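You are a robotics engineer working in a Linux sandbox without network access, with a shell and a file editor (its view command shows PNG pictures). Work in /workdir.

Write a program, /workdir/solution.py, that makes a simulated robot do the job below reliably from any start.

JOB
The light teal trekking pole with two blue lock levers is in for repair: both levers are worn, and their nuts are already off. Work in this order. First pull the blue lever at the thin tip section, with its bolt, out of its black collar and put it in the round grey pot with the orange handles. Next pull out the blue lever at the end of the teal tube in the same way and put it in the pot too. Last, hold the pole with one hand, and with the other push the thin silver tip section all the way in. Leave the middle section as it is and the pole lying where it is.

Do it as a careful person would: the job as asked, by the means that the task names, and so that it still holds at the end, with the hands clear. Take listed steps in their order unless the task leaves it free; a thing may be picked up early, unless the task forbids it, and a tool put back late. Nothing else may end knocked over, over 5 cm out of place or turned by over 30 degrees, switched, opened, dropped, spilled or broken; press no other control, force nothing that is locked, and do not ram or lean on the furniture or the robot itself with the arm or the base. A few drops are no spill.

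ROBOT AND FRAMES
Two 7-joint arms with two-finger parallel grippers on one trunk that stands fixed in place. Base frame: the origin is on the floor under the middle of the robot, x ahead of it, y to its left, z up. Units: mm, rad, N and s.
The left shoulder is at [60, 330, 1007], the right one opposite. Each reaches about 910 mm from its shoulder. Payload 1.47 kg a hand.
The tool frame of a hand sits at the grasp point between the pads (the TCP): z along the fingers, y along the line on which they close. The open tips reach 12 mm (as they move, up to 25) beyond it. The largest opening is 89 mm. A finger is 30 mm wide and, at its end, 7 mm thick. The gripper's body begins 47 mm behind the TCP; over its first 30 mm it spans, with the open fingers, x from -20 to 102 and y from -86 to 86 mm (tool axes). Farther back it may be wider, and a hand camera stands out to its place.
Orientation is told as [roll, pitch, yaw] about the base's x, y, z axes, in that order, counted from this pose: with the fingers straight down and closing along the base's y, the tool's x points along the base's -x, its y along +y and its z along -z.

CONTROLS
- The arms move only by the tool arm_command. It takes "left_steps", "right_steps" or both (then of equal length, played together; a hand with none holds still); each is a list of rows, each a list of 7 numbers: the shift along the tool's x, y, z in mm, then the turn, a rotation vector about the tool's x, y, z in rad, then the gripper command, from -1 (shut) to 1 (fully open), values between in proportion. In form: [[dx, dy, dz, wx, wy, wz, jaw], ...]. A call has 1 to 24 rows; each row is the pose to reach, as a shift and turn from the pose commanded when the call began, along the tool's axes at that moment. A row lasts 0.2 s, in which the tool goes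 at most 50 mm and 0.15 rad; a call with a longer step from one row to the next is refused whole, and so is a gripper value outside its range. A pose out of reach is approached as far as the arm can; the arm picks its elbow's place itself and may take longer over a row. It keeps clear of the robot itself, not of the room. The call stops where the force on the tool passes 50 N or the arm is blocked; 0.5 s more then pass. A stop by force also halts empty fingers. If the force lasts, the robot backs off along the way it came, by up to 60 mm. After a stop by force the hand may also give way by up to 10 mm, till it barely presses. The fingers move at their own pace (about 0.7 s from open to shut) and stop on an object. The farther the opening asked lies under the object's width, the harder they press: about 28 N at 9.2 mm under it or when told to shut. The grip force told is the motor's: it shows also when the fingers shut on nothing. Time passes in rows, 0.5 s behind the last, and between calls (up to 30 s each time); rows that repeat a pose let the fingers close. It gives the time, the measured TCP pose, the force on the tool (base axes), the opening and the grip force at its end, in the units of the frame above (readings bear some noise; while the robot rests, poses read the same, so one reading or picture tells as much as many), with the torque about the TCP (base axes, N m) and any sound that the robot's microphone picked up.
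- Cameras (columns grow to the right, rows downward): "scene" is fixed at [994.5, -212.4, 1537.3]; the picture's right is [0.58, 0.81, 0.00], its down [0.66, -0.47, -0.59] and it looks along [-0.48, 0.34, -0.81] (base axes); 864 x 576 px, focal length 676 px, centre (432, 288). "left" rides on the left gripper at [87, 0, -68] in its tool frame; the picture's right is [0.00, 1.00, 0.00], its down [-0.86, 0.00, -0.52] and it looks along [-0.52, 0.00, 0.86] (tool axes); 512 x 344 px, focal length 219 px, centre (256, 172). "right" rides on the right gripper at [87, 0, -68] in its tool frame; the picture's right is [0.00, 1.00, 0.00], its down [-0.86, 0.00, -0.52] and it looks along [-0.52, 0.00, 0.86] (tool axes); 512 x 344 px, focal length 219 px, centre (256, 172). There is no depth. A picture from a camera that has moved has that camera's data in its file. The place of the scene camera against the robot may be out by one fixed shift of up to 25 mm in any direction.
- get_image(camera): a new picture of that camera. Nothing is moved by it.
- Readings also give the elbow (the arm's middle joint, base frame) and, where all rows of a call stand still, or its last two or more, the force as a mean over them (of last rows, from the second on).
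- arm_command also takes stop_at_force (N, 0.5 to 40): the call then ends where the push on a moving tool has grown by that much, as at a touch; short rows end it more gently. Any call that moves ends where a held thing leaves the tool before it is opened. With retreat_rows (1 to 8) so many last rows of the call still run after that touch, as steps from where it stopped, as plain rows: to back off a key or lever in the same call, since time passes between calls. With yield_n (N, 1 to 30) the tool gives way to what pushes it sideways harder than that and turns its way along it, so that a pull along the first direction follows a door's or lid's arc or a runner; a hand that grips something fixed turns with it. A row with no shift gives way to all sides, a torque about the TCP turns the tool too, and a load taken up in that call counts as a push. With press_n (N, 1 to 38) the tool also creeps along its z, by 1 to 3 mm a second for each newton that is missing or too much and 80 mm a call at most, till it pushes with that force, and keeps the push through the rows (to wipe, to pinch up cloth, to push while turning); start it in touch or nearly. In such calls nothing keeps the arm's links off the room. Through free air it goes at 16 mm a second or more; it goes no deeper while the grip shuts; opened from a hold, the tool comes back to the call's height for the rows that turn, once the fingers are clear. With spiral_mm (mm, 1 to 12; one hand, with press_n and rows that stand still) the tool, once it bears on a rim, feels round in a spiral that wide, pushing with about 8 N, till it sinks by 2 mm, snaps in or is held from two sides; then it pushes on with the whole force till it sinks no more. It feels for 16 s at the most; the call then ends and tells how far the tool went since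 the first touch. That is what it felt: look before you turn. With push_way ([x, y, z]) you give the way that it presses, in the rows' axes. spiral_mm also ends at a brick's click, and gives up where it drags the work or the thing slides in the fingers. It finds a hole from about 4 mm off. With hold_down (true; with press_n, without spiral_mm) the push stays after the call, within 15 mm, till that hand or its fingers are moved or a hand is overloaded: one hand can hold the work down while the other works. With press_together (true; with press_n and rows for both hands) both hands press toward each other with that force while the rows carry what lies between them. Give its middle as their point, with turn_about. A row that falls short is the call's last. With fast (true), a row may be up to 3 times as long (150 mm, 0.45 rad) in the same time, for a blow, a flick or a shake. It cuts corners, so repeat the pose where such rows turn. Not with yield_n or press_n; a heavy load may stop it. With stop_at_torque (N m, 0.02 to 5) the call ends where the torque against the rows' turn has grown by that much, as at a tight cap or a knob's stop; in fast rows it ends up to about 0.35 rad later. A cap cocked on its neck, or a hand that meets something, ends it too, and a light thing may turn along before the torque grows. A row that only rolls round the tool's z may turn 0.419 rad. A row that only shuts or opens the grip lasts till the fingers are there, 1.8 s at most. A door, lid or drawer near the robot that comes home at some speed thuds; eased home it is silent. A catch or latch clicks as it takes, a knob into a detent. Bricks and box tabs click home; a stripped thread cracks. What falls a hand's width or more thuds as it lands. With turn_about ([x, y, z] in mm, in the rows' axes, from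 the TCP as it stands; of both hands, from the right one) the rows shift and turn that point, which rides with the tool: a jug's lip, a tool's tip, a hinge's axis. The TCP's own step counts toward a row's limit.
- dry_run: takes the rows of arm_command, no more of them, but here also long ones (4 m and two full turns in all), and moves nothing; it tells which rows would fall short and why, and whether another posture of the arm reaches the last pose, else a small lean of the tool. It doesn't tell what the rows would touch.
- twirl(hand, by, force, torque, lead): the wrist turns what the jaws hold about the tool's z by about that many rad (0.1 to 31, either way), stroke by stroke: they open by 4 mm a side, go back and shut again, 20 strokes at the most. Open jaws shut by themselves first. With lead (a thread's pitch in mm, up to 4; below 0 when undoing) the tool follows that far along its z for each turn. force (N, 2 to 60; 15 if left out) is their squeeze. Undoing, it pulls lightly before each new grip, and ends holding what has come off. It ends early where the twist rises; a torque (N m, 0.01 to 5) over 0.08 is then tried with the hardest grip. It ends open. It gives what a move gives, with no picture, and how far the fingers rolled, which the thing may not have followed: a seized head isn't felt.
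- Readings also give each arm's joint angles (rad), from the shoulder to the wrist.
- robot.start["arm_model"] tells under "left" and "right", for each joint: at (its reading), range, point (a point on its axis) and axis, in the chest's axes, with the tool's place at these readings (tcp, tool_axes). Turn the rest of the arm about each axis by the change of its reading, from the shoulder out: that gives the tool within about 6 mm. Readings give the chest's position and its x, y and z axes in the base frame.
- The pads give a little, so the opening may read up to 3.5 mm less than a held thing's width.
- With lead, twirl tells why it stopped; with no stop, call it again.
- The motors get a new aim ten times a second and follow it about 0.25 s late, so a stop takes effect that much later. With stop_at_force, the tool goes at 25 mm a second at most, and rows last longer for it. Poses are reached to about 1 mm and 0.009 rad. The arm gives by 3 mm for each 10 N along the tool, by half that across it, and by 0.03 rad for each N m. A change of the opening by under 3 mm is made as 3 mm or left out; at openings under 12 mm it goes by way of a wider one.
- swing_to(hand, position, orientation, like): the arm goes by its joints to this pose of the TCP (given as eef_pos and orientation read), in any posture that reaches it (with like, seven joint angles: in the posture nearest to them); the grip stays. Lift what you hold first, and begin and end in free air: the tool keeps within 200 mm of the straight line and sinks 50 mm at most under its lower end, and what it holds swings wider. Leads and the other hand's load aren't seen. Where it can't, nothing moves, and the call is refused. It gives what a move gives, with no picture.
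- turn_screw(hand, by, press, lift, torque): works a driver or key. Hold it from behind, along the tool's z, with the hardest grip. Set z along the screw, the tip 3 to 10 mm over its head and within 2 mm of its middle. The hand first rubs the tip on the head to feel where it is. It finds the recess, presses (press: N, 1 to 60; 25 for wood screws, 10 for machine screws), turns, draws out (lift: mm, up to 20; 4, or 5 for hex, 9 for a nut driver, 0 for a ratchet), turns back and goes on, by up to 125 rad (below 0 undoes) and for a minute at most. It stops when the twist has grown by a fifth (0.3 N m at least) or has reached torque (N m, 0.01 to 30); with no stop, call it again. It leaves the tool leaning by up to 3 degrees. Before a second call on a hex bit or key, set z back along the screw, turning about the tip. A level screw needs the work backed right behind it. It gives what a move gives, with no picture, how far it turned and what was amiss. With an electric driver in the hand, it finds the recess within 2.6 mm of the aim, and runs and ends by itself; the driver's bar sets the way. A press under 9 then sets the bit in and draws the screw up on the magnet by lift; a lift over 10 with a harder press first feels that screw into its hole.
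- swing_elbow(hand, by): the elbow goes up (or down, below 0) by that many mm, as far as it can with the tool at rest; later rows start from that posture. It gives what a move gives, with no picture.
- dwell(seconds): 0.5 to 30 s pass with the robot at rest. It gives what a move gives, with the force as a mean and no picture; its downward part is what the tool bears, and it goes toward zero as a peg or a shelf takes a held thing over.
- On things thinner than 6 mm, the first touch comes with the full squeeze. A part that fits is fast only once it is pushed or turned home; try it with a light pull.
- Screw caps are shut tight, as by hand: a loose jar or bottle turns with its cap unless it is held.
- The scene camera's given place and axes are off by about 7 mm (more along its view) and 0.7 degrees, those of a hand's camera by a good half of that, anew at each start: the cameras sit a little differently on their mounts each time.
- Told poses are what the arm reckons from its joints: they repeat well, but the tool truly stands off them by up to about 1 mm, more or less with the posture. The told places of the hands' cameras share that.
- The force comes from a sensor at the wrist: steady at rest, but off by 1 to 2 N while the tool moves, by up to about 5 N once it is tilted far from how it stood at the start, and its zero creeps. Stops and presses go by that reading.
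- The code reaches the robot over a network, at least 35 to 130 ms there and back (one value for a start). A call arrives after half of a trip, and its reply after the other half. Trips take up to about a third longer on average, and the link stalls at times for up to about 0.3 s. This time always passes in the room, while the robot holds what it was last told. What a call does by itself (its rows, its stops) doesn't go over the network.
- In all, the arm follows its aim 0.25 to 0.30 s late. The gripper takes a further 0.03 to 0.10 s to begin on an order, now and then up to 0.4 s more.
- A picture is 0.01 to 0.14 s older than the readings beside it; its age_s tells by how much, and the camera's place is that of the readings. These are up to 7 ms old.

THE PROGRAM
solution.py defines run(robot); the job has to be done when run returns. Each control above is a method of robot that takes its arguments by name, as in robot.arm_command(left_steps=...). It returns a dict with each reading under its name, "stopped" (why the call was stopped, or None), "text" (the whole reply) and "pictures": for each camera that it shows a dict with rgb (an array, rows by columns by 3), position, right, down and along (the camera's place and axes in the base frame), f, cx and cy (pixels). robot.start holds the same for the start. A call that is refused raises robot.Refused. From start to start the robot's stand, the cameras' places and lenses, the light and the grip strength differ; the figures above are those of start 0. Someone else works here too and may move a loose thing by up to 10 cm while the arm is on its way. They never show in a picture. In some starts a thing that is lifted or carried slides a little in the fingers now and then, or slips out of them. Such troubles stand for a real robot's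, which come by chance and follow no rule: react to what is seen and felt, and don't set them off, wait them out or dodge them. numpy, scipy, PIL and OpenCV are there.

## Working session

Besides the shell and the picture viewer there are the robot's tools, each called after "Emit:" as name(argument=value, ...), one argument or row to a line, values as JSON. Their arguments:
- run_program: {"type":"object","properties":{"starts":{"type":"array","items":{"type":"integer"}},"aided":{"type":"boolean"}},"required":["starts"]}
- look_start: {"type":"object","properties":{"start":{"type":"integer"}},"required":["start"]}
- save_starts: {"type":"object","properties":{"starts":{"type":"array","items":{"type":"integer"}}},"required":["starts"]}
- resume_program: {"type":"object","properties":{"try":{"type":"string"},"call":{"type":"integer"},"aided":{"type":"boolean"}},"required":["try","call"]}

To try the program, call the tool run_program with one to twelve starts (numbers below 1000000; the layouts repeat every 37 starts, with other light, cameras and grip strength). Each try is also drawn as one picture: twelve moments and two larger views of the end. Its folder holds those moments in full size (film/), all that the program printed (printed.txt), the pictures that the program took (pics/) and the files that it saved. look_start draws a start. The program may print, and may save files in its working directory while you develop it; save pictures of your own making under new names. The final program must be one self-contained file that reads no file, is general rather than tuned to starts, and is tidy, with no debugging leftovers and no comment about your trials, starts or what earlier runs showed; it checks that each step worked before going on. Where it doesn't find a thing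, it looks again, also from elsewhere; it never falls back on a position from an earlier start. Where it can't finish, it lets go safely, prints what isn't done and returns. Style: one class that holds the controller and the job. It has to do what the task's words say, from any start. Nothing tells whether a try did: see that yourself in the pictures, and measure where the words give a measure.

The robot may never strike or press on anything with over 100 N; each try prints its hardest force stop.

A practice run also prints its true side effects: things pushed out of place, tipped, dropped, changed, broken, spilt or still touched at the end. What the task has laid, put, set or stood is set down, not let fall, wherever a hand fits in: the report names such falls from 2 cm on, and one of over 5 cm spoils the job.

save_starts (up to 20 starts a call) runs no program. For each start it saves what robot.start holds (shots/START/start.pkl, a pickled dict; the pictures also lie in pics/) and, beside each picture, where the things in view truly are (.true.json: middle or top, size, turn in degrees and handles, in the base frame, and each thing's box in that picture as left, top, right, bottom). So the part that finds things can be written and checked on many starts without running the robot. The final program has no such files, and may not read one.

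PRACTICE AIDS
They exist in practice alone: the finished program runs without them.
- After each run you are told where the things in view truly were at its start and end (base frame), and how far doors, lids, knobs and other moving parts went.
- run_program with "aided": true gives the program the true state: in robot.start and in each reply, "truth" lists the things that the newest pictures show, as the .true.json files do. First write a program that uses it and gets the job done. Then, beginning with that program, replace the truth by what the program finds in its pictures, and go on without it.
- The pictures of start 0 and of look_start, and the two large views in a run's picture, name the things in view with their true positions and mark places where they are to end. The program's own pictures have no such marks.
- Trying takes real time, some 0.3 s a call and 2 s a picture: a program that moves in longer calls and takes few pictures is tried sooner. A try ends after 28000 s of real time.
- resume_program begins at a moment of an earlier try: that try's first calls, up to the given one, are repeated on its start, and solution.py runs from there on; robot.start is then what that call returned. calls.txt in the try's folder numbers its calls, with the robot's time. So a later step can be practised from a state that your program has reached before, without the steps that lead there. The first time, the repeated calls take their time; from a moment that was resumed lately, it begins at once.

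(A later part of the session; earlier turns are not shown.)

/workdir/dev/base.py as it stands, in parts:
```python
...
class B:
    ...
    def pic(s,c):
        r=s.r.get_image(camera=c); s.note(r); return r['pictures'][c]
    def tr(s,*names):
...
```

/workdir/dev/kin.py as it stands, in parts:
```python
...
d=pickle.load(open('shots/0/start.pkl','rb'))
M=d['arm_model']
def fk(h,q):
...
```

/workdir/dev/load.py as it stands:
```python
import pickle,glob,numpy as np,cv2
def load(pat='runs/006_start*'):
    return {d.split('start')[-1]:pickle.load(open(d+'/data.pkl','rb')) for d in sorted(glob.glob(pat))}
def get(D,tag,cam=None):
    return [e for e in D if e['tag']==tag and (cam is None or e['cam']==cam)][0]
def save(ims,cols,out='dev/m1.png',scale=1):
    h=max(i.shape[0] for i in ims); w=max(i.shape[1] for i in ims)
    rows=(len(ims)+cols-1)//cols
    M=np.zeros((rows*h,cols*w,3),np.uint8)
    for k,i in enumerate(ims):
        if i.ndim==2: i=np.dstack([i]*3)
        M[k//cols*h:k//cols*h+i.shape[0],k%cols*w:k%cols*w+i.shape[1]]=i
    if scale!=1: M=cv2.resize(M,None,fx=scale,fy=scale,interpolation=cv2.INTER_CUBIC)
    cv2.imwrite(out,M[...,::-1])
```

```bash
cd /workdir; cp solution.py dev/aided_collect.py; cat > solution.py <<'E'
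"""Pull two worn lock levers off a trekking pole, put them in the pot, push the tip section in.

Lengths are in mm and forces in N. The hand on the side of the pole's handle is the holder,
the other one the worker. Places on the pole are given as the distance from the end of the
teal tube toward the tip.
"""
from itertools import combinations, product

import cv2
import numpy as np
from scipy import ndimage
from scipy.spatial.transform import Rotation

AHEAD, LEFT, UP = np.eye(3)
HANDS = ("left", "right")

# The robot.
FINGERS_DOWN = np.diag([-1.0, 1.0, -1.0])   # tool axes at orientation zero
FULL_OPENING = 89.0
FINGER_REACH = 24.5                         # tips beyond the TCP, up to half open
OPEN_FINGER_REACH = 12.0                    # and fully open
FINGER_HALF_WIDTH = 15.0
FINGER_THICKNESS = 7.0
WRIST_BACK, WRIST_ASIDE = 247.0, 76.0       # the wrist's centre, from the TCP
EASY_STRETCH = 622.0                        # shoulder to wrist, elbow still bent
VIEW_SPOT = np.array([34.0, 0.0, 125.0])    # tool point that the camera sees clear of the fingers

# The things. Heights are above the bench.
AXIS_HEIGHT = 14.0
TUBE_WIDTH, MIDDLE_WIDTH, FERRULE_WIDTH = 18.0, 16.0, 11.0
TUBE_LENGTH = 230.0
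COLLAR_FACE = 14.0                          # from a lever to the tip-side face of its collar
HOME_LENGTH = 82.0                          # what sticks out of the collar with the tip section in
HUB_HEIGHT, BLADE_HEIGHT = 29.0, 41.0
POT_RADIUS, POT_HEIGHT, POT_FLOOR = 76.0, 44.0, 4.0

# The way of working.
TRAVEL_HEIGHT = 112.0                       # TCP height at which all things are cleared
TUBE_HOLD = -140.0
POLE_PITCH, LEVER_PITCH, LAYING_PITCH = np.radians([30.0, -15.0, 25.0])
TRIES = 4


class PoleRepair:
    """The controller, the picture reading and the job."""

    def __init__(self, robot):
        self.robot = robot
        self.reading = robot.start
        self.aim = {hand: self.pose(hand) for hand in HANDS}
        self.opening = {hand: FULL_OPENING for hand in HANDS}
        self.camera_shift = {hand: np.zeros(3) for hand in HANDS}
        self.holder, self.worker = HANDS
        self.bench = None       # height of the bench top
        self.origin = None      # end of the teal tube
        self.tipward = None     # direction of the pole
        self.seats = {}         # place of each lever along the pole
        self.seated = {}        # position of each lever that is still in its collar
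        self.pot = None         # middle of the pot's floor
        self.blue_in_pot = 0.0  # area of the levers seen in the pot
        self.carrying = False

    # ------------------------------------------------------------------ the job

    def run(self):
        steps = [
            ("finding the pole and the pot", self.survey),
            ("the tip section's lever into the pot", lambda: self.remove_lever("lower")),
            ("the teal tube's lever into the pot", lambda: self.remove_lever("upper")),
            ("pushing the tip section in", self.push_tip_in),
        ]
        for done, (_, step) in enumerate(steps):
            try:
                step()
            except (RuntimeError, self.robot.Refused) as trouble:
                self.withdraw()
                print(f"Stopped: {trouble}. Not done:", "; ".join(name for name, _ in steps[done:]))
                return
        self.withdraw()
        print("Done: both levers are in the pot and the tip section is in.")

    def survey(self):
        """Find the pole and the pot from afar, then true up both hand cameras."""
        for reach, spread, height, pitch in ((490, 170, 1000, -12), (450, 260, 1070, -22),
                                             (540, 130, 1080, 0)):
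            for hand, side in zip(HANDS, (1, -1)):
                self.move(hand, np.array([reach, side * spread, height]),
                          self.axes(AHEAD, np.radians(pitch)), FULL_OPENING)
            views = [self.look(camera) for camera in (*HANDS, "scene")]
            if self.find_pole(views) and any(self.find_pot(view) for view in views):
                break
        else:
            raise RuntimeError("the pole with two blue levers and the pot were not both seen")
        self.holder, self.worker = HANDS if self.tipward @ LEFT < 0 else HANDS[::-1]
        self.calibrate(self.worker, [(290, -75), (350, -110), (230, -130)])
        self.calibrate(self.holder, [(-170, -75), (-240, -110), (-120, -130)])

    def remove_lever(self, name):
        """Bring one lever from its collar into the pot, and fetch it if it is lost on the way."""
        for _ in range(2 * TRIES):
            if self.opening[self.holder] > 0:
                self.hold_pole(TUBE_HOLD, TUBE_WIDTH)
            standing = self.sight_lever(name)
            if standing:
                self.pull_lever(name)
            else:
                stray = self.find_stray_lever(name)
                if stray is not None:
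                    self.pick_up_lever(*stray)
                elif self.pot_has_gained_lever():
                    return
                else:
                    raise RuntimeError(f"the {name} lever is nowhere to be seen")
            if self.carrying and self.lay_in_pot(standing):
                if self.pot_has_gained_lever() or self.find_stray_lever(name) is None:
                    return
        raise RuntimeError(f"the {name} lever did not get into the pot")

    def push_tip_in(self):
        """Hold the middle section, so that it takes the push, and slide the tip section home."""
        hand = self.worker
        collar = self.seats["lower"] + COLLAR_FACE
        self.release(self.holder)
        self.travel(hand, self.on_pole(collar + 190, TRAVEL_HEIGHT), self.axes(self.tipward, POLE_PITCH), 40)
        self.hold_pole((self.seats["lower"] + self.seats["upper"]) / 2 - 14, MIDDLE_WIDTH)
        end = self.sight_tip(collar + 220)
        for _ in range(TRIES):
            gripped = self.grip_at(hand, self.on_pole(end - 36, 0), self.axes(self.tipward, POLE_PITCH), 40)
            at_stop = (gripped is not None and abs(gripped - FERRULE_WIDTH) < 4
                       and self.slide_to_stop(end - collar - HOME_LENGTH))
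            self.release(hand)
            end = self.sight_tip(collar + HOME_LENGTH if at_stop else end)
            if at_stop and end - collar < HOME_LENGTH + 8:
                return
        raise RuntimeError("the tip section does not go all the way in")

    def withdraw(self):
        """Set down what is carried, let go and lift both hands clear."""
        if self.bench is None:
            return
        try:
            if self.carrying:
                spot = self.on_pole(self.seats["lower"] + 120, TRAVEL_HEIGHT) - 70 * self.forward()
                self.travel(self.worker, spot, self.axes(self.forward(), 0))
                self.touch_down(self.worker, spot[2] - TRAVEL_HEIGHT + 15)
        except (RuntimeError, self.robot.Refused) as trouble:
            print(f"The lever could not be set down beside the pole: {trouble}.")
        for hand in (self.worker, self.holder):
            self.release(hand)

    # ------------------------------------------------------------------ handling the pole

    def forward(self):
        """The level direction across the pole, away from the robot."""
        across = np.cross(UP, self.tipward)
        return across if across @ AHEAD > 0 else -across

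    def on_pole(self, place, height):
        """The point over a place on the pole, at a height above the bench."""
        return self.at_height(self.origin + place * self.tipward, height)

    def at_height(self, point, height):
        return np.array([point[0], point[1], self.bench + height])

    def hold_pole(self, place, width):
        """Grip the pole with the holder, and check by the width that it is the right section."""
        hand = self.holder
        for _ in range(2 * TRIES):
            spot = self.on_pole(place, TRAVEL_HEIGHT)
            axes = self.leaned(hand, self.at_height(spot, 30), self.axes(-self.tipward, POLE_PITCH))
            self.travel(hand, spot, axes, 48)
            self.sight_pole(hand)
            if np.linalg.norm(self.on_pole(place, TRAVEL_HEIGHT) - spot) > 6:
                continue
            gripped = self.grip_at(hand, self.on_pole(place, 0), axes, 48)
            if gripped is not None and abs(gripped - width) < 1.5:
                self.bench = self.aim[hand][0][2] - self.finger_depth(axes, 48) - 2
                return
            self.release(hand)
        raise RuntimeError("the pole could not be gripped")

    def sight_pole(self, hand):
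        """Bring the pole's position up to date, from farther off if need be."""
        if self.track_pole(self.look(hand)):
            return
        self.travel(hand, self.on_pole(TUBE_HOLD / 2, 250) - 60 * self.forward(),
                    self.axes(-self.tipward, POLE_PITCH))
        if not any(self.track_pole(self.look(camera)) for camera in (hand, "scene")):
            raise RuntimeError("the pole is out of sight")

    def sight_tip(self, expected):
        """Hover over the end of the tip section and return its place."""
        hand = self.worker
        for _ in range(TRIES):
            self.travel(hand, self.on_pole(expected - 15, TRAVEL_HEIGHT),
                        self.axes(self.tipward, POLE_PITCH), 60)
            end = self.trace_tip(self.look(hand), expected)
            if end is not None and abs(end - expected) < 30:
                return end
            expected = expected + 50 if end is None else end
        raise RuntimeError("the end of the tip section was not seen")

    def slide_to_stop(self, expected):
        """Push the gripped tip section inward till the force tells of its end stop."""
        hand, way = self.worker, -self.tipward
        start = self.aim[hand][0]
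        rest = self.force(hand) @ way
        self.move(hand, start + max(expected - 15, 0) * way, step=5, stop_at_force=20)
        sliding = min(rest - self.force(hand) @ way, 15)
        while (self.aim[hand][0] - start) @ way < expected + 35:
            self.move(hand, self.aim[hand][0] + 3 * way, step=3, contact=True)
            if min(self.width(hand), self.width(self.holder)) < 4:
                return False
            if rest - self.force(hand) @ way > sliding + 5:
                self.move(hand, self.aim[hand][0] - 8 * way, step=3, contact=True)
                return True
        return False

    # ------------------------------------------------------------------ handling the levers

    def sight_lever(self, name):
        """Hover over a lever's collar; tell whether the lever stands in it, and note where."""
        hand = self.worker
        axes = self.axes(self.forward(), LEVER_PITCH)
        misses = 0
        for _ in range(TRIES + 2):
            place = self.seats[name]
            spot = self.on_pole(place + 35 * misses, TRAVEL_HEIGHT) - (25 - 25 * misses) * self.forward()
            self.travel(hand, spot, axes, 45)
            view = self.look(hand)
            self.track_pole(view)
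            seen = [lever for lever in self.standing_levers(view)
                    if abs((lever - self.origin) @ self.tipward - place) < 30]
            if not seen:
                misses += 1
                if misses == 2:
                    break
                continue
            self.seated[name] = seen[0]
            self.seats[name] = (seen[0] - self.origin) @ self.tipward
            if abs((seen[0] - spot) @ self.tipward) < 4:
                return True
            misses = 0
        self.seated.pop(name, None)
        return False

    def pull_lever(self, name):
        """Take the lever by its edges, down to the hub, and draw its bolt straight up."""
        hand = self.worker
        axes = self.aim[hand][1]
        grip = self.at_height(self.seated[name], HUB_HEIGHT) - FINGER_REACH * axes[:, 2]
        self.move(hand, grip + 40 * UP)
        if not self.move(hand, grip, step=4, stop_at_force=4):
            self.release(hand)
            return
        self.carrying = 15 < self.close(hand) < 24
        if self.carrying:
            self.carrying = self.move(hand, grip + 30 * UP, step=3, stop_at_force=35)
        if not (self.carrying and self.carry(self.at_height(grip, TRAVEL_HEIGHT), axes)):
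            self.release(hand)

    def carry(self, position, axes):
        """Move the worker with a lever in it; tell whether the lever is still there."""
        hand = self.worker
        for _ in range(2):
            arrived = self.move(hand, position, axes, step=20)
            self.carrying = self.width(hand) > 2.5
            if arrived or not self.carrying:
                return self.carrying
        raise RuntimeError("the hand with the lever is blocked")

    def lay_in_pot(self, standing):
        """Lower the lever onto a clear part of the pot's floor and let go once it touches."""
        hand = self.worker
        view = self.sight_pot()
        if not self.carrying:
            self.release(hand)
            return False
        spot, axes = self.clear_spot(view, standing)
        laid = self.carry(self.at_height(spot, TRAVEL_HEIGHT), axes)
        if laid:
            before = self.pot
            laid = self.find_pot(self.look(hand), near=before)
            moved = not laid or np.linalg.norm(self.pot - before) > 10
            if moved:
                return self.lay_in_pot(standing)
            self.touch_down(hand, self.pot[2] + 15)
            laid = self.width(hand) > 2.5
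        self.release(hand, slack=7)
        return laid

    def sight_pot(self):
        """Hover so that the whole floor of the pot is in view, and return that view."""
        hand = self.worker
        back = 0
        for _ in range(2 * TRIES):
            for pitch in np.radians([10, 0, -10, -20]):
                axes = self.axes(AHEAD, pitch)
                spot = self.pot - axes @ VIEW_SPOT - back * axes[:, 2]
                spot[2] = max(spot[2], self.bench + TRAVEL_HEIGHT)
                if self.reaches(hand, spot, axes):
                    break
            if self.carrying:
                self.carry(spot, axes)
            else:
                self.travel(hand, spot, axes)
            before, view = self.pot, self.look(hand)
            if self.find_pot(view, near=before):
                if back == 0 and np.linalg.norm(self.pot - before) < 12:
                    return view
                back = 0
            else:
                back = 0 if back and self.find_pot(self.look("scene")) else 130
        raise RuntimeError("the pot is out of sight")

    def pot_has_gained_lever(self):
        view = self.sight_pot()
        area = sum(area for middle, area, _ in self.blue_patches(view, POT_FLOOR + 8)
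                   if np.linalg.norm((middle - self.pot)[:2]) < POT_RADIUS)
        gained = area > self.blue_in_pot + 70
        self.blue_in_pot = max(area, self.blue_in_pot)
        return gained

    def find_stray_lever(self, name):
        """Search the bench between the collar and the pot; return a lever's middle and direction."""
        hand = self.worker
        between = self.at_height((self.on_pole(self.seats[name], 0) + self.pot) / 2, 0)
        axes = self.axes(AHEAD, 0)
        for offset in (0 * AHEAD, 70 * AHEAD + 70 * self.tipward, -90 * AHEAD + 40 * self.tipward):
            self.travel(hand, between + offset - axes @ VIEW_SPOT + 70 * UP, axes, 40)
            stray = self.stray_lever(self.look(hand), between, 230)
            if stray is not None:
                self.travel(hand, self.at_height(stray[0] + 45 * AHEAD, TRAVEL_HEIGHT), axes)
                return self.stray_lever(self.look(hand), stray[0], 40) or stray
        return None

    def pick_up_lever(self, middle, lengthwise):
        """Pinch a lying lever across its blade, with the fingers clear of the pot and the pole."""
        hand = self.worker
        opening = 34

        def drawback(facing):
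            across = np.cross(UP, facing)
            corners = [middle + a * FINGER_HALF_WIDTH * facing + b * (opening / 2 + 12) * across
                       for a, b in product((-1, 0, 1), (-1, 1))]
            room = min(min(np.linalg.norm((c - self.pot)[:2]) - POT_RADIUS,
                           abs((c - self.origin) @ self.forward()) - 9) for c in corners)
            return 10 * (1 - abs(facing @ lengthwise)) + max(0, 3 - room)

        axes = self.axes(min(self.facings(hand, -150, 25, 5), key=drawback), 0)
        self.travel(hand, self.at_height(middle, TRAVEL_HEIGHT), axes, opening)
        gripped = self.grip_at(hand, middle, axes, opening, gap=1)
        self.carrying = gripped is not None and 2.5 < gripped < opening - 2
        if not (self.carrying and self.carry(self.at_height(middle, TRAVEL_HEIGHT), axes)):
            self.release(hand)

    # ------------------------------------------------------------------ finding things

    def find_pole(self, views):
        """Place a level teal tube by two views; it is the pole if two levers stand beyond one end."""
        for first, second in combinations(views, 2):
            for one, other, order in product(self.teal_bars(first), self.teal_bars(second), (1, -1)):
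                ends, gaps = zip(*(self.triangulate(first, a, second, b)
                                   for a, b in zip(one, other[::order])))
                span = ends[1] - ends[0]
                if max(gaps) > 30 or abs(span[2]) > 25 or abs(np.linalg.norm(span) - TUBE_LENGTH) > 35:
                    continue
                self.bench = (ends[0][2] + ends[1][2]) / 2 - AXIS_HEIGHT
                for (end, way), view in product(((ends[0], -span), (ends[1], span)), views):
                    self.origin, self.tipward = end, self.level(way)
                    levers = self.standing_levers(view)
                    if len(levers) == 2:
                        self.seated = dict(zip(("upper", "lower"), levers))
                        self.seats = {name: (lever - end) @ self.tipward
                                      for name, lever in self.seated.items()}
                        return True
        self.bench = None
        return False

    def teal_bars(self, view):
        """The two end pixels of each long teal patch."""
        bars = []
        for pixels in self.patches(view["teal"] & view["free"], 80):
            middle, way = self.main_axis(pixels)
            along = (pixels - middle) @ way
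            if np.ptp(along) ** 2 > 5 * len(pixels):
                bars.append([middle + t * way for t in (along.min(), along.max())])
        return bars

    def track_pole(self, view):
        """Update the pole's position from the teal tube's end and the pole's outline."""
        for pixels in self.patches(view["teal"] & view["free"], 150):
            points = self.on_plane(view, pixels, self.bench + AXIS_HEIGHT)
            middle, way = self.main_axis(points)
            way = way if way @ self.tipward > 0 else -way
            along = (points - middle) @ way
            end = middle + np.percentile(along, 99.8) * way
            width = 3.9 * np.std((points - middle) @ np.cross(UP, way))
            beyond = self.rectify(view, "free", end + 10 * way, way, [0], [0]).all()
            if (beyond and np.ptp(along) > 45 and 12 < width < 32 and way @ self.tipward > 0.7
                    and np.linalg.norm(end - self.origin) < 170):
                self.origin, self.tipward = end, self.level(way)
                self.align_pole(view, np.arange(-200.0, 280.0))
                return True
        return False

    def align_pole(self, view, places):
        """Fit the pole's axis to its outline against the bench; return where the outline is seen."""
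        across = np.arange(-22, 22.1, 0.5)
        start = self.on_pole(0, AXIS_HEIGHT)
        warmth = self.rectify(view, "warmth", start, self.tipward, places, across)
        free = self.rectify(view, "free", start, self.tipward, places, across).all(axis=1)
        cover = np.clip(2.5 * (0.8 - warmth / view["bench_warmth"]), 0, 1)
        width = 0.5 * cover.sum(axis=1)
        centre = (cover @ across) / (cover.sum(axis=1) + 1e-6)
        keep = free & (width > 4) & (width < 23)
        if keep.sum() > 40:
            for tolerance in (4, 2, 1):
                slope, offset = np.polyfit(places[keep], centre[keep], 1)
                error = abs(centre - offset - slope * places)
                keep &= error < max(tolerance, np.median(error[keep]))
            side = np.cross(UP, self.tipward)
            self.origin = start + offset * side
            self.tipward = self.level(self.tipward + slope * side)
        return free, width

    def trace_tip(self, view, expected):
        """The place where the pole's outline ends, or None if it runs on out of view."""
        places = np.arange(self.seats["lower"] - 40, expected + 120)
        free, _ = self.align_pole(view, places)
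        across = np.arange(-16, 16.1, 0.5)
        start = self.on_pole(0, AXIS_HEIGHT - 1)
        core, flanks = abs(across) <= 3, abs(across) >= 10
        warmth = self.rectify(view, "warmth", start, self.tipward, places, across)
        paler = np.median(warmth[:, flanks], axis=1) - warmth[:, core].mean(axis=1)
        there = free & ((paler > 0.2 * view["bench_warmth"])
                        | (warmth[:, core].mean(axis=1) < 0.5 * view["bench_warmth"]))
        there = ndimage.binary_opening(ndimage.binary_closing(there, np.ones(9)), np.ones(15))
        if not there.any():
            return expected - 80
        last = np.flatnonzero(there)[-1]
        return places[last] if free[last:last + 15].sum() == 15 else None

    def standing_levers(self, view):
        """The middles of the blades that stand on the pole, from the teal tube outward."""
        levers = []
        for middle, area, points in self.blue_patches(view, BLADE_HEIGHT):
            along = (points - self.origin) @ self.tipward
            place = np.percentile(along, [1, 99]).mean()
            aside = (middle - self.origin) @ self.forward()
            if 0 < place < 380 and abs(aside) < 45 and 100 < area < 2500:
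                levers.append((place, self.on_pole(place, BLADE_HEIGHT) + aside * self.forward()))
        return [lever for _, lever in sorted(levers, key=lambda entry: entry[0])]

    def stray_lever(self, view, near, radius):
        """The middle and direction of a lever that lies neither in the pot nor in a collar."""
        for middle, area, points in self.blue_patches(view, 7):
            ray = middle - view["position"]

            def passes(point):
                return np.linalg.norm(middle + ray * (point[2] - middle[2]) / ray[2] - point)

            if (70 < area < 1200 and np.linalg.norm(middle - near) < radius
                    and passes(self.at_height(self.pot, POT_HEIGHT)) > POT_RADIUS - 4
                    and all(passes(lever) > 22 for lever in self.seated.values())):
                return middle, self.main_axis(points)[1]
        return None

    def blue_patches(self, view, height):
        """Middle, area and points of each blue patch, taken to lie at a height above the bench."""
        found = []
        for pixels in self.patches(view["blue"] & view["free"], 10):
            points = self.on_plane(view, pixels, self.bench + height)
            middle = points.mean(axis=0)
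            ray = middle - view["position"]
            pixel_area = (ray @ view["along"]) ** 3 / (view["f"] ** 2 * -ray[2])
            found.append((middle, len(pixels) * pixel_area, points))
        return found

    def find_pot(self, view, near=None):
        """Match a grey disc with something orange at its rim, in the plane of the rim."""
        cell, half = (3.0, 480) if near is None else (1.5, 240)
        centre = self.at_height(self.origin if near is None else near, POT_HEIGHT)
        grid = np.arange(-half, half + 1, cell)
        warmth, free, orange = (self.rectify(view, layer, centre, AHEAD, grid, grid)
                                for layer in ("warmth", "free", "orange"))
        grey = np.clip(5 * (0.45 - warmth / view["bench_warmth"]), -1, 1) * free
        steps = np.arange(-int(110 / cell), int(110 / cell) + 1) * cell
        radius = np.hypot(*np.meshgrid(steps, steps)) - POT_RADIUS

        def mean_over(layer, inner, outer):
            ring = ((radius > inner) & (radius <= outer)).astype(np.float32)
            return cv2.filter2D(layer.astype(np.float32), -1, ring / ring.sum(),
                                borderType=cv2.BORDER_CONSTANT)

        score = (mean_over(grey, -12, 0) + mean_over(grey, -POT_RADIUS, -12) / 2
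                 - mean_over(grey, 0, 12)) / 2.5
        score[mean_over(orange & free, -5, 30) < 0.004] = 0
        row, column = np.unravel_index(score.argmax(), score.shape)
        if score[row, column] < 0.42:
            return False
        self.pot = self.at_height(centre + grid[row] * AHEAD + grid[column] * LEFT, POT_FLOOR)
        return True

    def clear_spot(self, view, standing):
        """The TCP's place and axes that keep the fingers and the lever farthest from the spare parts.

        A lever held standing is set on its bolt at a slant and lies down ahead of the fingers.
        """
        hand = self.worker
        grid = np.arange(-80.0, 80.1)
        light, blue = (self.rectify(view, layer, self.pot + 4 * UP, AHEAD, grid, grid)
                       for layer in ("light", "blue"))
        radius = np.hypot(*np.meshgrid(grid, grid))
        detail = ndimage.gaussian_gradient_magnitude(light, 1.2)
        clutter = np.clip(detail / 0.03 - 0.8, 0, 1) * (radius < POT_RADIUS - 17)
        lever = ndimage.binary_dilation(blue, iterations=4)
        clutter = ndimage.gaussian_filter(np.where(lever, 0.12, clutter), 4)

        pitch, length = (LAYING_PITCH, (-26, 46)) if standing else (0, (-32, 32))
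        fingers = (-24, 12) if standing else (-16, 16)
        outline = np.array([(u, v) for u in range(*length, 4) for v in range(-24, 25, 4)
                            if abs(v) <= 12 or fingers[0] <= u <= fingers[1]], float)
        corners = np.array(list(product(fingers, (-25, 25))), float)
        ends = np.array([(length[0] + 4, 0), (length[1] - 6, 0)], float)
        options = []
        for facing in self.facings(hand, -75, 20, 7.5):
            turn = np.array([facing[:2], np.cross(UP, facing)[:2]])
            for spot in product(np.arange(-45, 46, 3.0), repeat=2):
                if (np.linalg.norm(spot + corners @ turn, axis=1).max() < POT_RADIUS - 11
                        and np.linalg.norm(spot + ends @ turn, axis=1).max() < POT_RADIUS - 9):
                    rows, columns = np.round(spot + outline @ turn - grid[0]).astype(int).T
                    options.append((clutter[rows, columns].mean(), spot, facing))
        options.sort(key=lambda option: option[0])
        for slant, (_, spot, facing) in product((1, 0.6, 0.2, -0.3), options[:15]):
            axes = self.axes(facing, slant * pitch)
            position = self.at_height(self.pot + (*spot, 0), TRAVEL_HEIGHT)
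            if self.reaches(hand, position, axes):
                return position, axes
        raise RuntimeError("the pot is out of reach")

    def calibrate(self, hand, spots):
        """Correct the hand camera's place by where it sees its own fingertips against the bench."""
        axes = self.axes(self.forward(), 0)
        for place, aside in spots:
            self.travel(hand, self.on_pole(place, TRAVEL_HEIGHT + 20) + (aside - 55) * self.forward(),
                        axes, FULL_OPENING)
            shift = self.camera_error(self.look(hand), *self.pose(hand), self.width(hand))
            if shift is not None:
                self.camera_shift[hand] += shift
                return
        print(f"The {hand} camera could not be checked against the fingers; using it as mounted.")

    def camera_error(self, view, position, axes, opening):
        """The camera's true place less its given one, in tool axes, or None if the tips are unclear."""
        cell = 0.2
        xs, ys = np.arange(28, -4, -cell), np.arange(-62, 62, cell)
        tips = position + OPEN_FINGER_REACH * axes[:, 2]
        light = np.exp(self.rectify(view, "light", tips, axes[:, 0], xs, ys, axes[:, 1]))
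        bright, dark = np.median(light[:15]), np.percentile(light, 3)
        fronts, insides = [], []
        for side in (-1, 1):
            half = light[:, side * ys > 30]
            finger = half < (np.median(half[:15]) + dark) / 2
            rows = np.flatnonzero(finger.sum(axis=1) * cell > 3)
            if bright < 1.8 * dark or not len(rows) or not 15 < rows[0] < len(xs) - 45:
                return None
            edge = [abs(ys[side * ys > 30][row]).min() for row in finger[rows[0] + 20:rows[0] + 45]
                    if row.any()]
            if len(edge) < 25 or np.ptp(edge) > 1.5:
                return None
            fronts.append(xs[rows[0]])
            insides.append(side * np.mean(edge))
        given = axes.T @ (view["position"] - tips)
        seen = np.array([np.mean(fronts), np.mean(insides), 0])
        true = FINGER_HALF_WIDTH * AHEAD + (given - seen) * opening / np.ptp(insides)
        return true - given if np.ptp(fronts) < 3 and np.linalg.norm(true - given) < 14 else None

    # ------------------------------------------------------------------ pictures

    def look(self, camera):
        """Take a picture and add the colour layers and the part that the fingers leave free."""
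        self.reading = self.robot.get_image(camera=camera)
        view = dict(self.reading["pictures"][camera])
        colour = cv2.GaussianBlur(view["rgb"].astype(np.float32), (0, 0), 0.7) + 10
        red, green, blue = np.moveaxis(np.log(colour), 2, 0)
        warmth = red - blue
        view.update(
            light=np.log(colour.mean(axis=2)), warmth=warmth,
            bench_warmth=max(np.percentile(warmth, 70), 0.25),
            teal=(green - red > 0.28) & (abs(blue - green) < 0.17),
            blue=(blue - green > 0.2) & (warmth < -0.42),
            orange=(red - green > 0.33) & (green - blue > 0.5),
            free=np.ones(warmth.shape, bool))
        if camera in HANDS:
            position, axes = self.pose(camera)
            view["position"] = view["position"] + axes @ self.camera_shift[camera]
            gap = 0 if self.opening[camera] == 0 else self.width(camera) / 2 - 4
            marks = np.array([[FINGER_HALF_WIDTH + 4, 0, FINGER_REACH],
                              [-FINGER_HALF_WIDTH, -gap, FINGER_REACH],
                              [-FINGER_HALF_WIDTH, gap, FINGER_REACH]])
            (_, top), (left, _), (right, _) = self.project(view, position + marks @ axes.T).astype(int)
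            view["free"][top:, :left] = view["free"][top:, right:] = False
        return view

    @staticmethod
    def project(view, points):
        offset = points - view["position"]
        depth = np.maximum(offset @ view["along"], 1e-3)
        return np.stack([view["cx"] - 0.5 + view["f"] * (offset @ view["right"]) / depth,
                         view["cy"] - 0.5 + view["f"] * (offset @ view["down"]) / depth], axis=-1)

    @staticmethod
    def rays(view, pixels):
        slopes = (np.asarray(pixels) + 0.5 - (view["cx"], view["cy"])) / view["f"]
        return view["along"] + slopes @ np.array([view["right"], view["down"]])

    def on_plane(self, view, pixels, z):
        """Where the pixels' rays meet a level plane; rays that miss it end far away."""
        rays = self.rays(view, pixels)
        return view["position"] + rays * (z - view["position"][2]) / np.minimum(rays[:, 2:], -1e-3)

    def triangulate(self, first, pixel, second, other_pixel):
        """The point nearest to two rays, and the gap between them."""
        one, other = self.rays(first, pixel), self.rays(second, other_pixel)
        a, b = np.linalg.lstsq(np.column_stack([one, -other]),
                               second["position"] - first["position"], rcond=None)[0]
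        p, q = first["position"] + a * one, second["position"] + b * other
        return (p + q) / 2, np.linalg.norm(p - q)

    def rectify(self, view, layer, start, way, rows, columns, side=None):
        """Sample a layer on a grid in a plane: rows along the way, columns to its side."""
        side = np.cross(UP, way) if side is None else side
        points = start + np.multiply.outer(rows, way)[:, None] + np.multiply.outer(columns, side)
        pixels = np.clip(self.project(view, points), -1e4, 1e4).astype(np.float32)
        sampled = cv2.remap(view[layer].astype(np.float32), pixels, None, cv2.INTER_LINEAR)
        return sampled > 0.5 if view[layer].dtype == bool else sampled

    @staticmethod
    def patches(mask, smallest):
        """The pixels (column, row) of each connected patch, largest first."""
        closed = cv2.morphologyEx(mask.astype(np.uint8), cv2.MORPH_CLOSE, np.ones((3, 3), np.uint8))
        _, labels, stats, _ = cv2.connectedComponentsWithStats(closed)
        sizes = stats[1:, cv2.CC_STAT_AREA]
        return [np.argwhere(labels == index + 1)[:, ::-1].astype(float)
                for index in np.argsort(-sizes) if sizes[index] >= smallest]

    @staticmethod
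    def main_axis(points):
        return points.mean(axis=0), np.linalg.eigh(np.cov(points.T))[1][:, -1]

    @staticmethod
    def level(way):
        return np.array([way[0], way[1], 0]) / np.hypot(way[0], way[1])

    # ------------------------------------------------------------------ the arms

    def pose(self, hand):
        turn = Rotation.from_euler("xyz", self.reading[f"{hand}_orientation"]).as_matrix()
        return np.array(self.reading[f"{hand}_eef_pos"], float), turn @ FINGERS_DOWN

    def force(self, hand):
        return np.array(self.reading[f"{hand}_ft_force"], float)

    def width(self, hand):
        return self.reading[f"{hand}_width"]

    @staticmethod
    def axes(facing, pitch):
        """Tool axes with the fingers down, the camera behind them and the wrist pitched ahead."""
        side = np.cross(UP, facing)
        return Rotation.from_rotvec(pitch * side).as_matrix() @ np.column_stack([-facing, side, -UP])

    @staticmethod
    def facings(hand, outward, inward, step):
        """Level directions within the wrist's range, in degrees from straight ahead."""
        angles = np.radians(np.arange(outward, inward + 1, step)) * (1 if hand == "right" else -1)
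        return [np.cos(angle) * AHEAD + np.sin(angle) * LEFT for angle in angles]

    @staticmethod
    def finger_depth(axes, opening):
        """How far the lowest corner of the fingers lies under the TCP."""
        return abs(axes[2]) @ (FINGER_HALF_WIDTH, opening / 2 + FINGER_THICKNESS, FINGER_REACH)

    def reaches(self, hand, position, axes):
        shoulder = np.add(self.reading["chest position"], self.robot.start["arm_model"][hand]["point"][0])
        x, y, z = axes.T @ (position - WRIST_BACK * axes[:, 2] - shoulder)
        return np.hypot(np.hypot(x, y) - WRIST_ASIDE, z) < EASY_STRETCH

    def leaned(self, hand, position, axes):
        """The axes rolled about the pole toward the robot, as far as the arm's reach needs it."""
        for lean in np.radians(np.arange(0, 31, 5)):
            leaning = Rotation.from_rotvec(lean * np.cross(self.forward(), UP)).as_matrix() @ axes
            if self.reaches(hand, position, leaning):
                break
        return leaning

    def move(self, hand, position=None, axes=None, opening=None, step=40, contact=False, **guard):
        """Go in a straight line and settle; tell whether the tool got there without a stop."""
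        position = self.aim[hand][0] if position is None else position
        axes = self.aim[hand][1] if axes is None else axes
        if opening is not None:
            self.opening[hand] = opening
        jaw = 2 * self.opening[hand] / FULL_OPENING - 1
        while True:
            start, start_axes = self.aim[hand]
            shift = start_axes.T @ (position - start)
            turn = Rotation.from_matrix(start_axes.T @ axes).as_rotvec()
            count = int(max(np.linalg.norm(shift) / step, np.linalg.norm(turn) / 0.12) + 0.999) or 1
            parts = np.arange(1, min(count, 21) + 1) / count
            rows = [[*(part * shift).tolist(), *(part * turn).tolist(), jaw] for part in parts]
            self.reading = self.robot.arm_command(**{f"{hand}_steps": rows + rows[-1:] * 3}, **guard)
            goal = start + parts[-1] * (position - start)
            goal_axes = start_axes @ Rotation.from_rotvec(parts[-1] * turn).as_matrix()
            at, at_axes = self.pose(hand)
            miss = np.linalg.norm(at - goal)
            twist = Rotation.from_matrix(at_axes.T @ goal_axes).magnitude()
            failed = bool(self.reading["stopped"]) or (not contact and (miss > 8 or twist > 0.06))
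            drifted = not contact and not guard and (miss > 1.5 or twist > 0.012)
            self.aim[hand] = (at, at_axes) if failed or drifted else (goal, goal_axes)
            if failed or parts[-1] == 1:
                return not failed

    def travel(self, hand, position, axes, opening=None):
        """Rise clear of all things, then go to a pose in free air."""
        here = self.aim[hand][0]
        if here[2] < self.bench + TRAVEL_HEIGHT - 10:
            self.move(hand, self.at_height(here, TRAVEL_HEIGHT), step=20)
        if not (self.move(hand, position, axes, opening) or self.move(hand, position, axes)):
            print(f"The {hand} hand falls short of {position.round()}.")

    def touch_down(self, hand, lowest):
        """Lower the hand slowly, to that height at most; tell whether it touched something."""
        here = self.aim[hand][0]
        self.move(hand, np.array([here[0], here[1], lowest]), step=2, stop_at_force=2.5)
        return bool(self.reading["stopped"])

    def grip_at(self, hand, spot, axes, opening, gap=3):
        """Feel for the bench with the fingers astride a spot, lift off it and close; give the width."""
        touching = self.bench + self.finger_depth(axes, opening)
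        self.move(hand, np.array([spot[0], spot[1], self.aim[hand][0][2]]), axes, opening)
        clear = self.move(hand, np.array([spot[0], spot[1], touching + 14]), step=5, stop_at_force=4)
        if not (clear and self.touch_down(hand, touching - 25)):
            return None
        self.move(hand, np.array([spot[0], spot[1], self.aim[hand][0][2] + gap]))
        return self.close(hand)

    def close(self, hand):
        self.move(hand, opening=0, contact=True)
        return self.width(hand)

    def release(self, hand, slack=20):
        """Open the fingers a little, if they are shut, and lift them clear."""
        if self.opening[hand] == 0:
            self.move(hand, opening=min(self.width(hand) + slack, FULL_OPENING))
        if hand == self.worker:
            self.carrying = False
        here = self.aim[hand][0]
        if here[2] < self.bench + TRAVEL_HEIGHT:
            self.move(hand, self.at_height(here, TRAVEL_HEIGHT), step=15)


def run(robot):
    PoleRepair(robot).run()
E
cp solution.py dev/main.py
cat > dev/offline.py <<'E'
import sys,time; sys.path.insert(0,'dev')
from load import *
import importlib, main
from main import *
np.set_printoptions(precision=1,suppress=True,linewidth=200)
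ST=pickle.load(open('shots/0/start.pkl','rb'))
class Fake:
    Refused=KeyError
    def __init__(s): s.start=ST
    def get_image(s,camera): return dict(s.e['read'],pictures={camera:s.e['pic']})
def view(J,e):
    J.robot.e=e
    if e['cam']!='scene': J.opening[e['cam']]=0 if e['read'][e['cam']+'_finger_force']>5 else e['read'][e['cam']+'_width']
    return J.look(e['cam'])
def setup(D,verbose=False):
    J=PoleRepair(Fake())
    T=D[3]['truth']; P=np.array(T['camping pot']['centre'])
    vs=[view(J,get(D,'survey',c)) for c in('left','right','scene')]
    ok=J.find_pole(vs)
    if verbose: print(' survey',ok,'bench %.1f'%J.bench,J.origin-P,J.tipward*100,{k:round(v) for k,v in J.seats.items()},[ (J.pot-P)[:2] if J.find_pot(v) else None for v in vs])
    J.find_pot(vs[0])
    for h in HANDS:
        v=view(J,get(D,'cal89',h)); sh=J.camera_error(v,*J.pose(h),J.width(h))
        if verbose: print(' cal',h,sh,end='')
        if sh is not None: J.camera_shift[h]=sh
    J.bench=708
    return J,P
if __name__=='__main__':
  for s,D in load().items():
    print(s); J,P=setup(D,True); print()
    for tag,c in(('cal50','left'),('hover_lower','right'),('hover_upper','right'),('released','left'),('mid','left')):
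        e=get(D,tag,c); v=view(J,e); ok=J.track_pole(v)
        print('  ',tag,ok,(J.origin-P)[:2],'%.1f'%(J.tipward[0]*1000),end='')
        if c=='right':
            w=tag[6:]; L=np.array(e['truth']['pole twelve worn %s lever handle'%w]['pivot'])
            ls=J.standing_levers(v); l=ls[-1]; print(' n',len(ls),'lever',(l-L)[:2],end=''); J.seats[w]=(l-J.origin)@J.tipward
        print(';',end='')
    print()
    print('   pot',[ (J.pot-P)[:2] if J.find_pot(view(J,get(D,t)),near=P+[20,20,0]) else None for t in('pot_lower','done_lower','pot_upper','done_upper')],end=' ')
    for t,x in(('tip',390),('end',240)):
        e=get(D,t); end=J.trace_tip(view(J,e),x); H=np.array(e['truth']['pole twelve lower section']['handles'][0])
        print(t,None if end is None else (round(end-J.seats['lower']-14),(J.on_pole(end-36,0)-H)[:2],round(J.tipward[0]*1000)),end=' ')
    print()
E
python3 dev/offline.py
```

```text
1
 survey True bench 722.5 [136.9  52.1   3.5] [   0.4 -100.     0. ] {'upper': 17, 'lower': 133} [array([-4.1,  7.1]), array([-7.1, -1.9]), array([ 13.9, -10.9])]
 cal left [1.  1.  4.3] cal right [-3.3 -2.2  6.2]
   cal50 True [144.6  49.3] -4.1;   hover_lower True [135.1  53.8] -242.1 n 2 lever [-5.2  0.2];   hover_upper True [146.3  52.4] -11.8 n 1 lever [-5.6 -0.5];   released True [144.3  48.1] -6.1;   mid False [144.3  48.1] -6.1;
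   pot [array([ 2. , -2.5]), array([ 2., -1.]), array([ 2. , -2.5]), array([ 2., -1.])] tip None end (84, array([-0.4, -9.1]), -4) 
3
 survey True bench 708.9 [141.9  51.6  -9.3] [  -0.9 -100.     0. ] {'upper': 21, 'lower': 143} [array([-2.1,  3.6]), array([ 3.9, -5.4]), array([-26.1,  12.6])]
 cal left [ 0.8 -0.7 -3.9] cal right [-3.   4.7  4.9]
   cal50 True [144.3  47.6] -3.9;   hover_lower True [151.7  53.6] -88.4 n 2 lever [-4.3 -1.4];   hover_upper True [148.   51.3] -40.9 n 1 lever [-5.3 -2. ];   released True [143.8  47.8] -6.3;   mid False [143.8  47.8] -6.3;
   pot [array([ 2., -1.]), array([ 2., -1.]), array([ 2., -1.]), array([ 2., -1.])] tip (228, array([-0.7, -9.2]), -4) end None 
4
 survey True bench 720.3 [138.3  49.5   4.9] [  -1.7 -100.     0. ] {'upper': 23, 'lower': 140} [array([-2.7, -1.5]), array([-2.7, -7.5]), array([-2.7, -7.5])]
 cal left [0.9 2.  8. ] cal right [-0.1  0.2 -0.1]
   cal50 True [146.4  49. ] 6.6;   hover_lower True [150.7  56.2] -90.5 n 2 lever [-5.7 -1. ];   hover_upper True [145.3  52.3] -13.6 n 1 lever [-5.5 -0.7];   released True [144.5  47.1] 6.1;   mid False [144.5  47.1] 6.1;
   pot [array([ 2. , -2.5]), array([ 2., -1.]), array([ 2., -1.]), array([ 2., -1.])] tip None end (77, array([-0.5, -9. ]), -19) 
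5
 survey True bench 711.2 [136.5  55.2  -4.9] [  -1.1 -100.     0. ] {'upper': 26, 'lower': 144} [array([-4.5,  1.2]), array([-7.5, -1.8]), array([-4.5, 10.2])]
 cal left [ 0.7 -0.5  1.4] cal right None
   cal50 True [144.2  45.7] 1.3;   hover_lower True [148.4  53.3] -199.9 n 2 lever [-10.1   2.2];   hover_upper True [140.9  55.3] -6.8 n 1 lever [-10.    1.5];   released True [144.6  45.9] 1.0;   mid True [144.2  53.5] 2.4;
   pot [None, array([0.5, 2. ]), None, None] tip (237, array([ 1.9, -9.8]), 1) end None 
7
 survey True bench 717.5 [144.6  50.1  -2.9] [   1.5 -100.     0. ] {'upper': 18, 'lower': 134} [array([-2.4,  5.1]), array([-2.4, -6.9]), array([15.6, -0.9])]
 cal left [ 3.3  0.5 -1.4] cal right [-1.6  2.   8.7]
   cal50 True [143.1  50.3] -8.6;   hover_lower True [152.9  51.7] -129.1 n 2 lever [-4.9 -1. ];   hover_upper True [148.   51.6] -36.0 n 1 lever [-5.  -1.2];   released True [143.3  48.9] -12.3;   mid False [143.3  48.9] -12.3;
   pot [None, array([ 2., -1.]), None, None] tip None end (82, array([-0.5, -9.4]), -4) 
8
 survey True bench 714.9 [136.5  56.5   6.2] [ -5.8 -99.8   0. ] {'upper': 24, 'lower': 138} [array([-1.5,  8.5]), array([4.5, 5.5]), array([-22.5, -12.5])]
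 cal left [-0.9 -0.6  0.6] cal right None
   cal50 True [144.4  47.5] -2.8;   hover_lower True [141.9  69. ] -231.2 n 2 lever [1.9 3.4];   hover_upper True [153.1  58. ] -10.9 n 1 lever [3.2 2.5];   released True [143.5  47.3] -1.9;   mid True [143.7  54. ] -1.1;
   pot [array([-1., -4.]), array([ 3.5, -5.5]), array([-1., -4.]), array([ 2. , -5.5])] tip (236, array([  2.2, -17.3]), -1) end None 
```

```bash
cd /workdir; python3 - <<'E'
import sys; sys.path.insert(0,'dev')
from offline import *
A=load(); ims=[]
def ov(v):
    im=v['rgb'].copy(); im[~v['free']]//=2; im[v['teal']]=(0,255,0); im[v['blue']]=(255,0,0); im[v['orange']]=(255,0,255)
    c=np.clip(2.5*(0.8-v['warmth']/v['bench_warmth']),0,1)
    return np.hstack([im[:,128:384],np.dstack([(c[:,192:320]*255).astype(np.uint8)]*3)])
for s,t,c in(('1','mid','left'),('4','mid','left'),('7','mid','left'),('1','hover_lower','right'),('1','tip','right'),('4','tip','right'),('7','tip','right'),('8','hover_upper','right'),('3','end','right'),('5','end','right'),('8','cal89','right'),('5','cal89','right')):
    J,P=setup(A[s]); ims.append(ov(view(J,get(A[s],t,c))))
save(ims,4)
E
```

```text
(no output)
```

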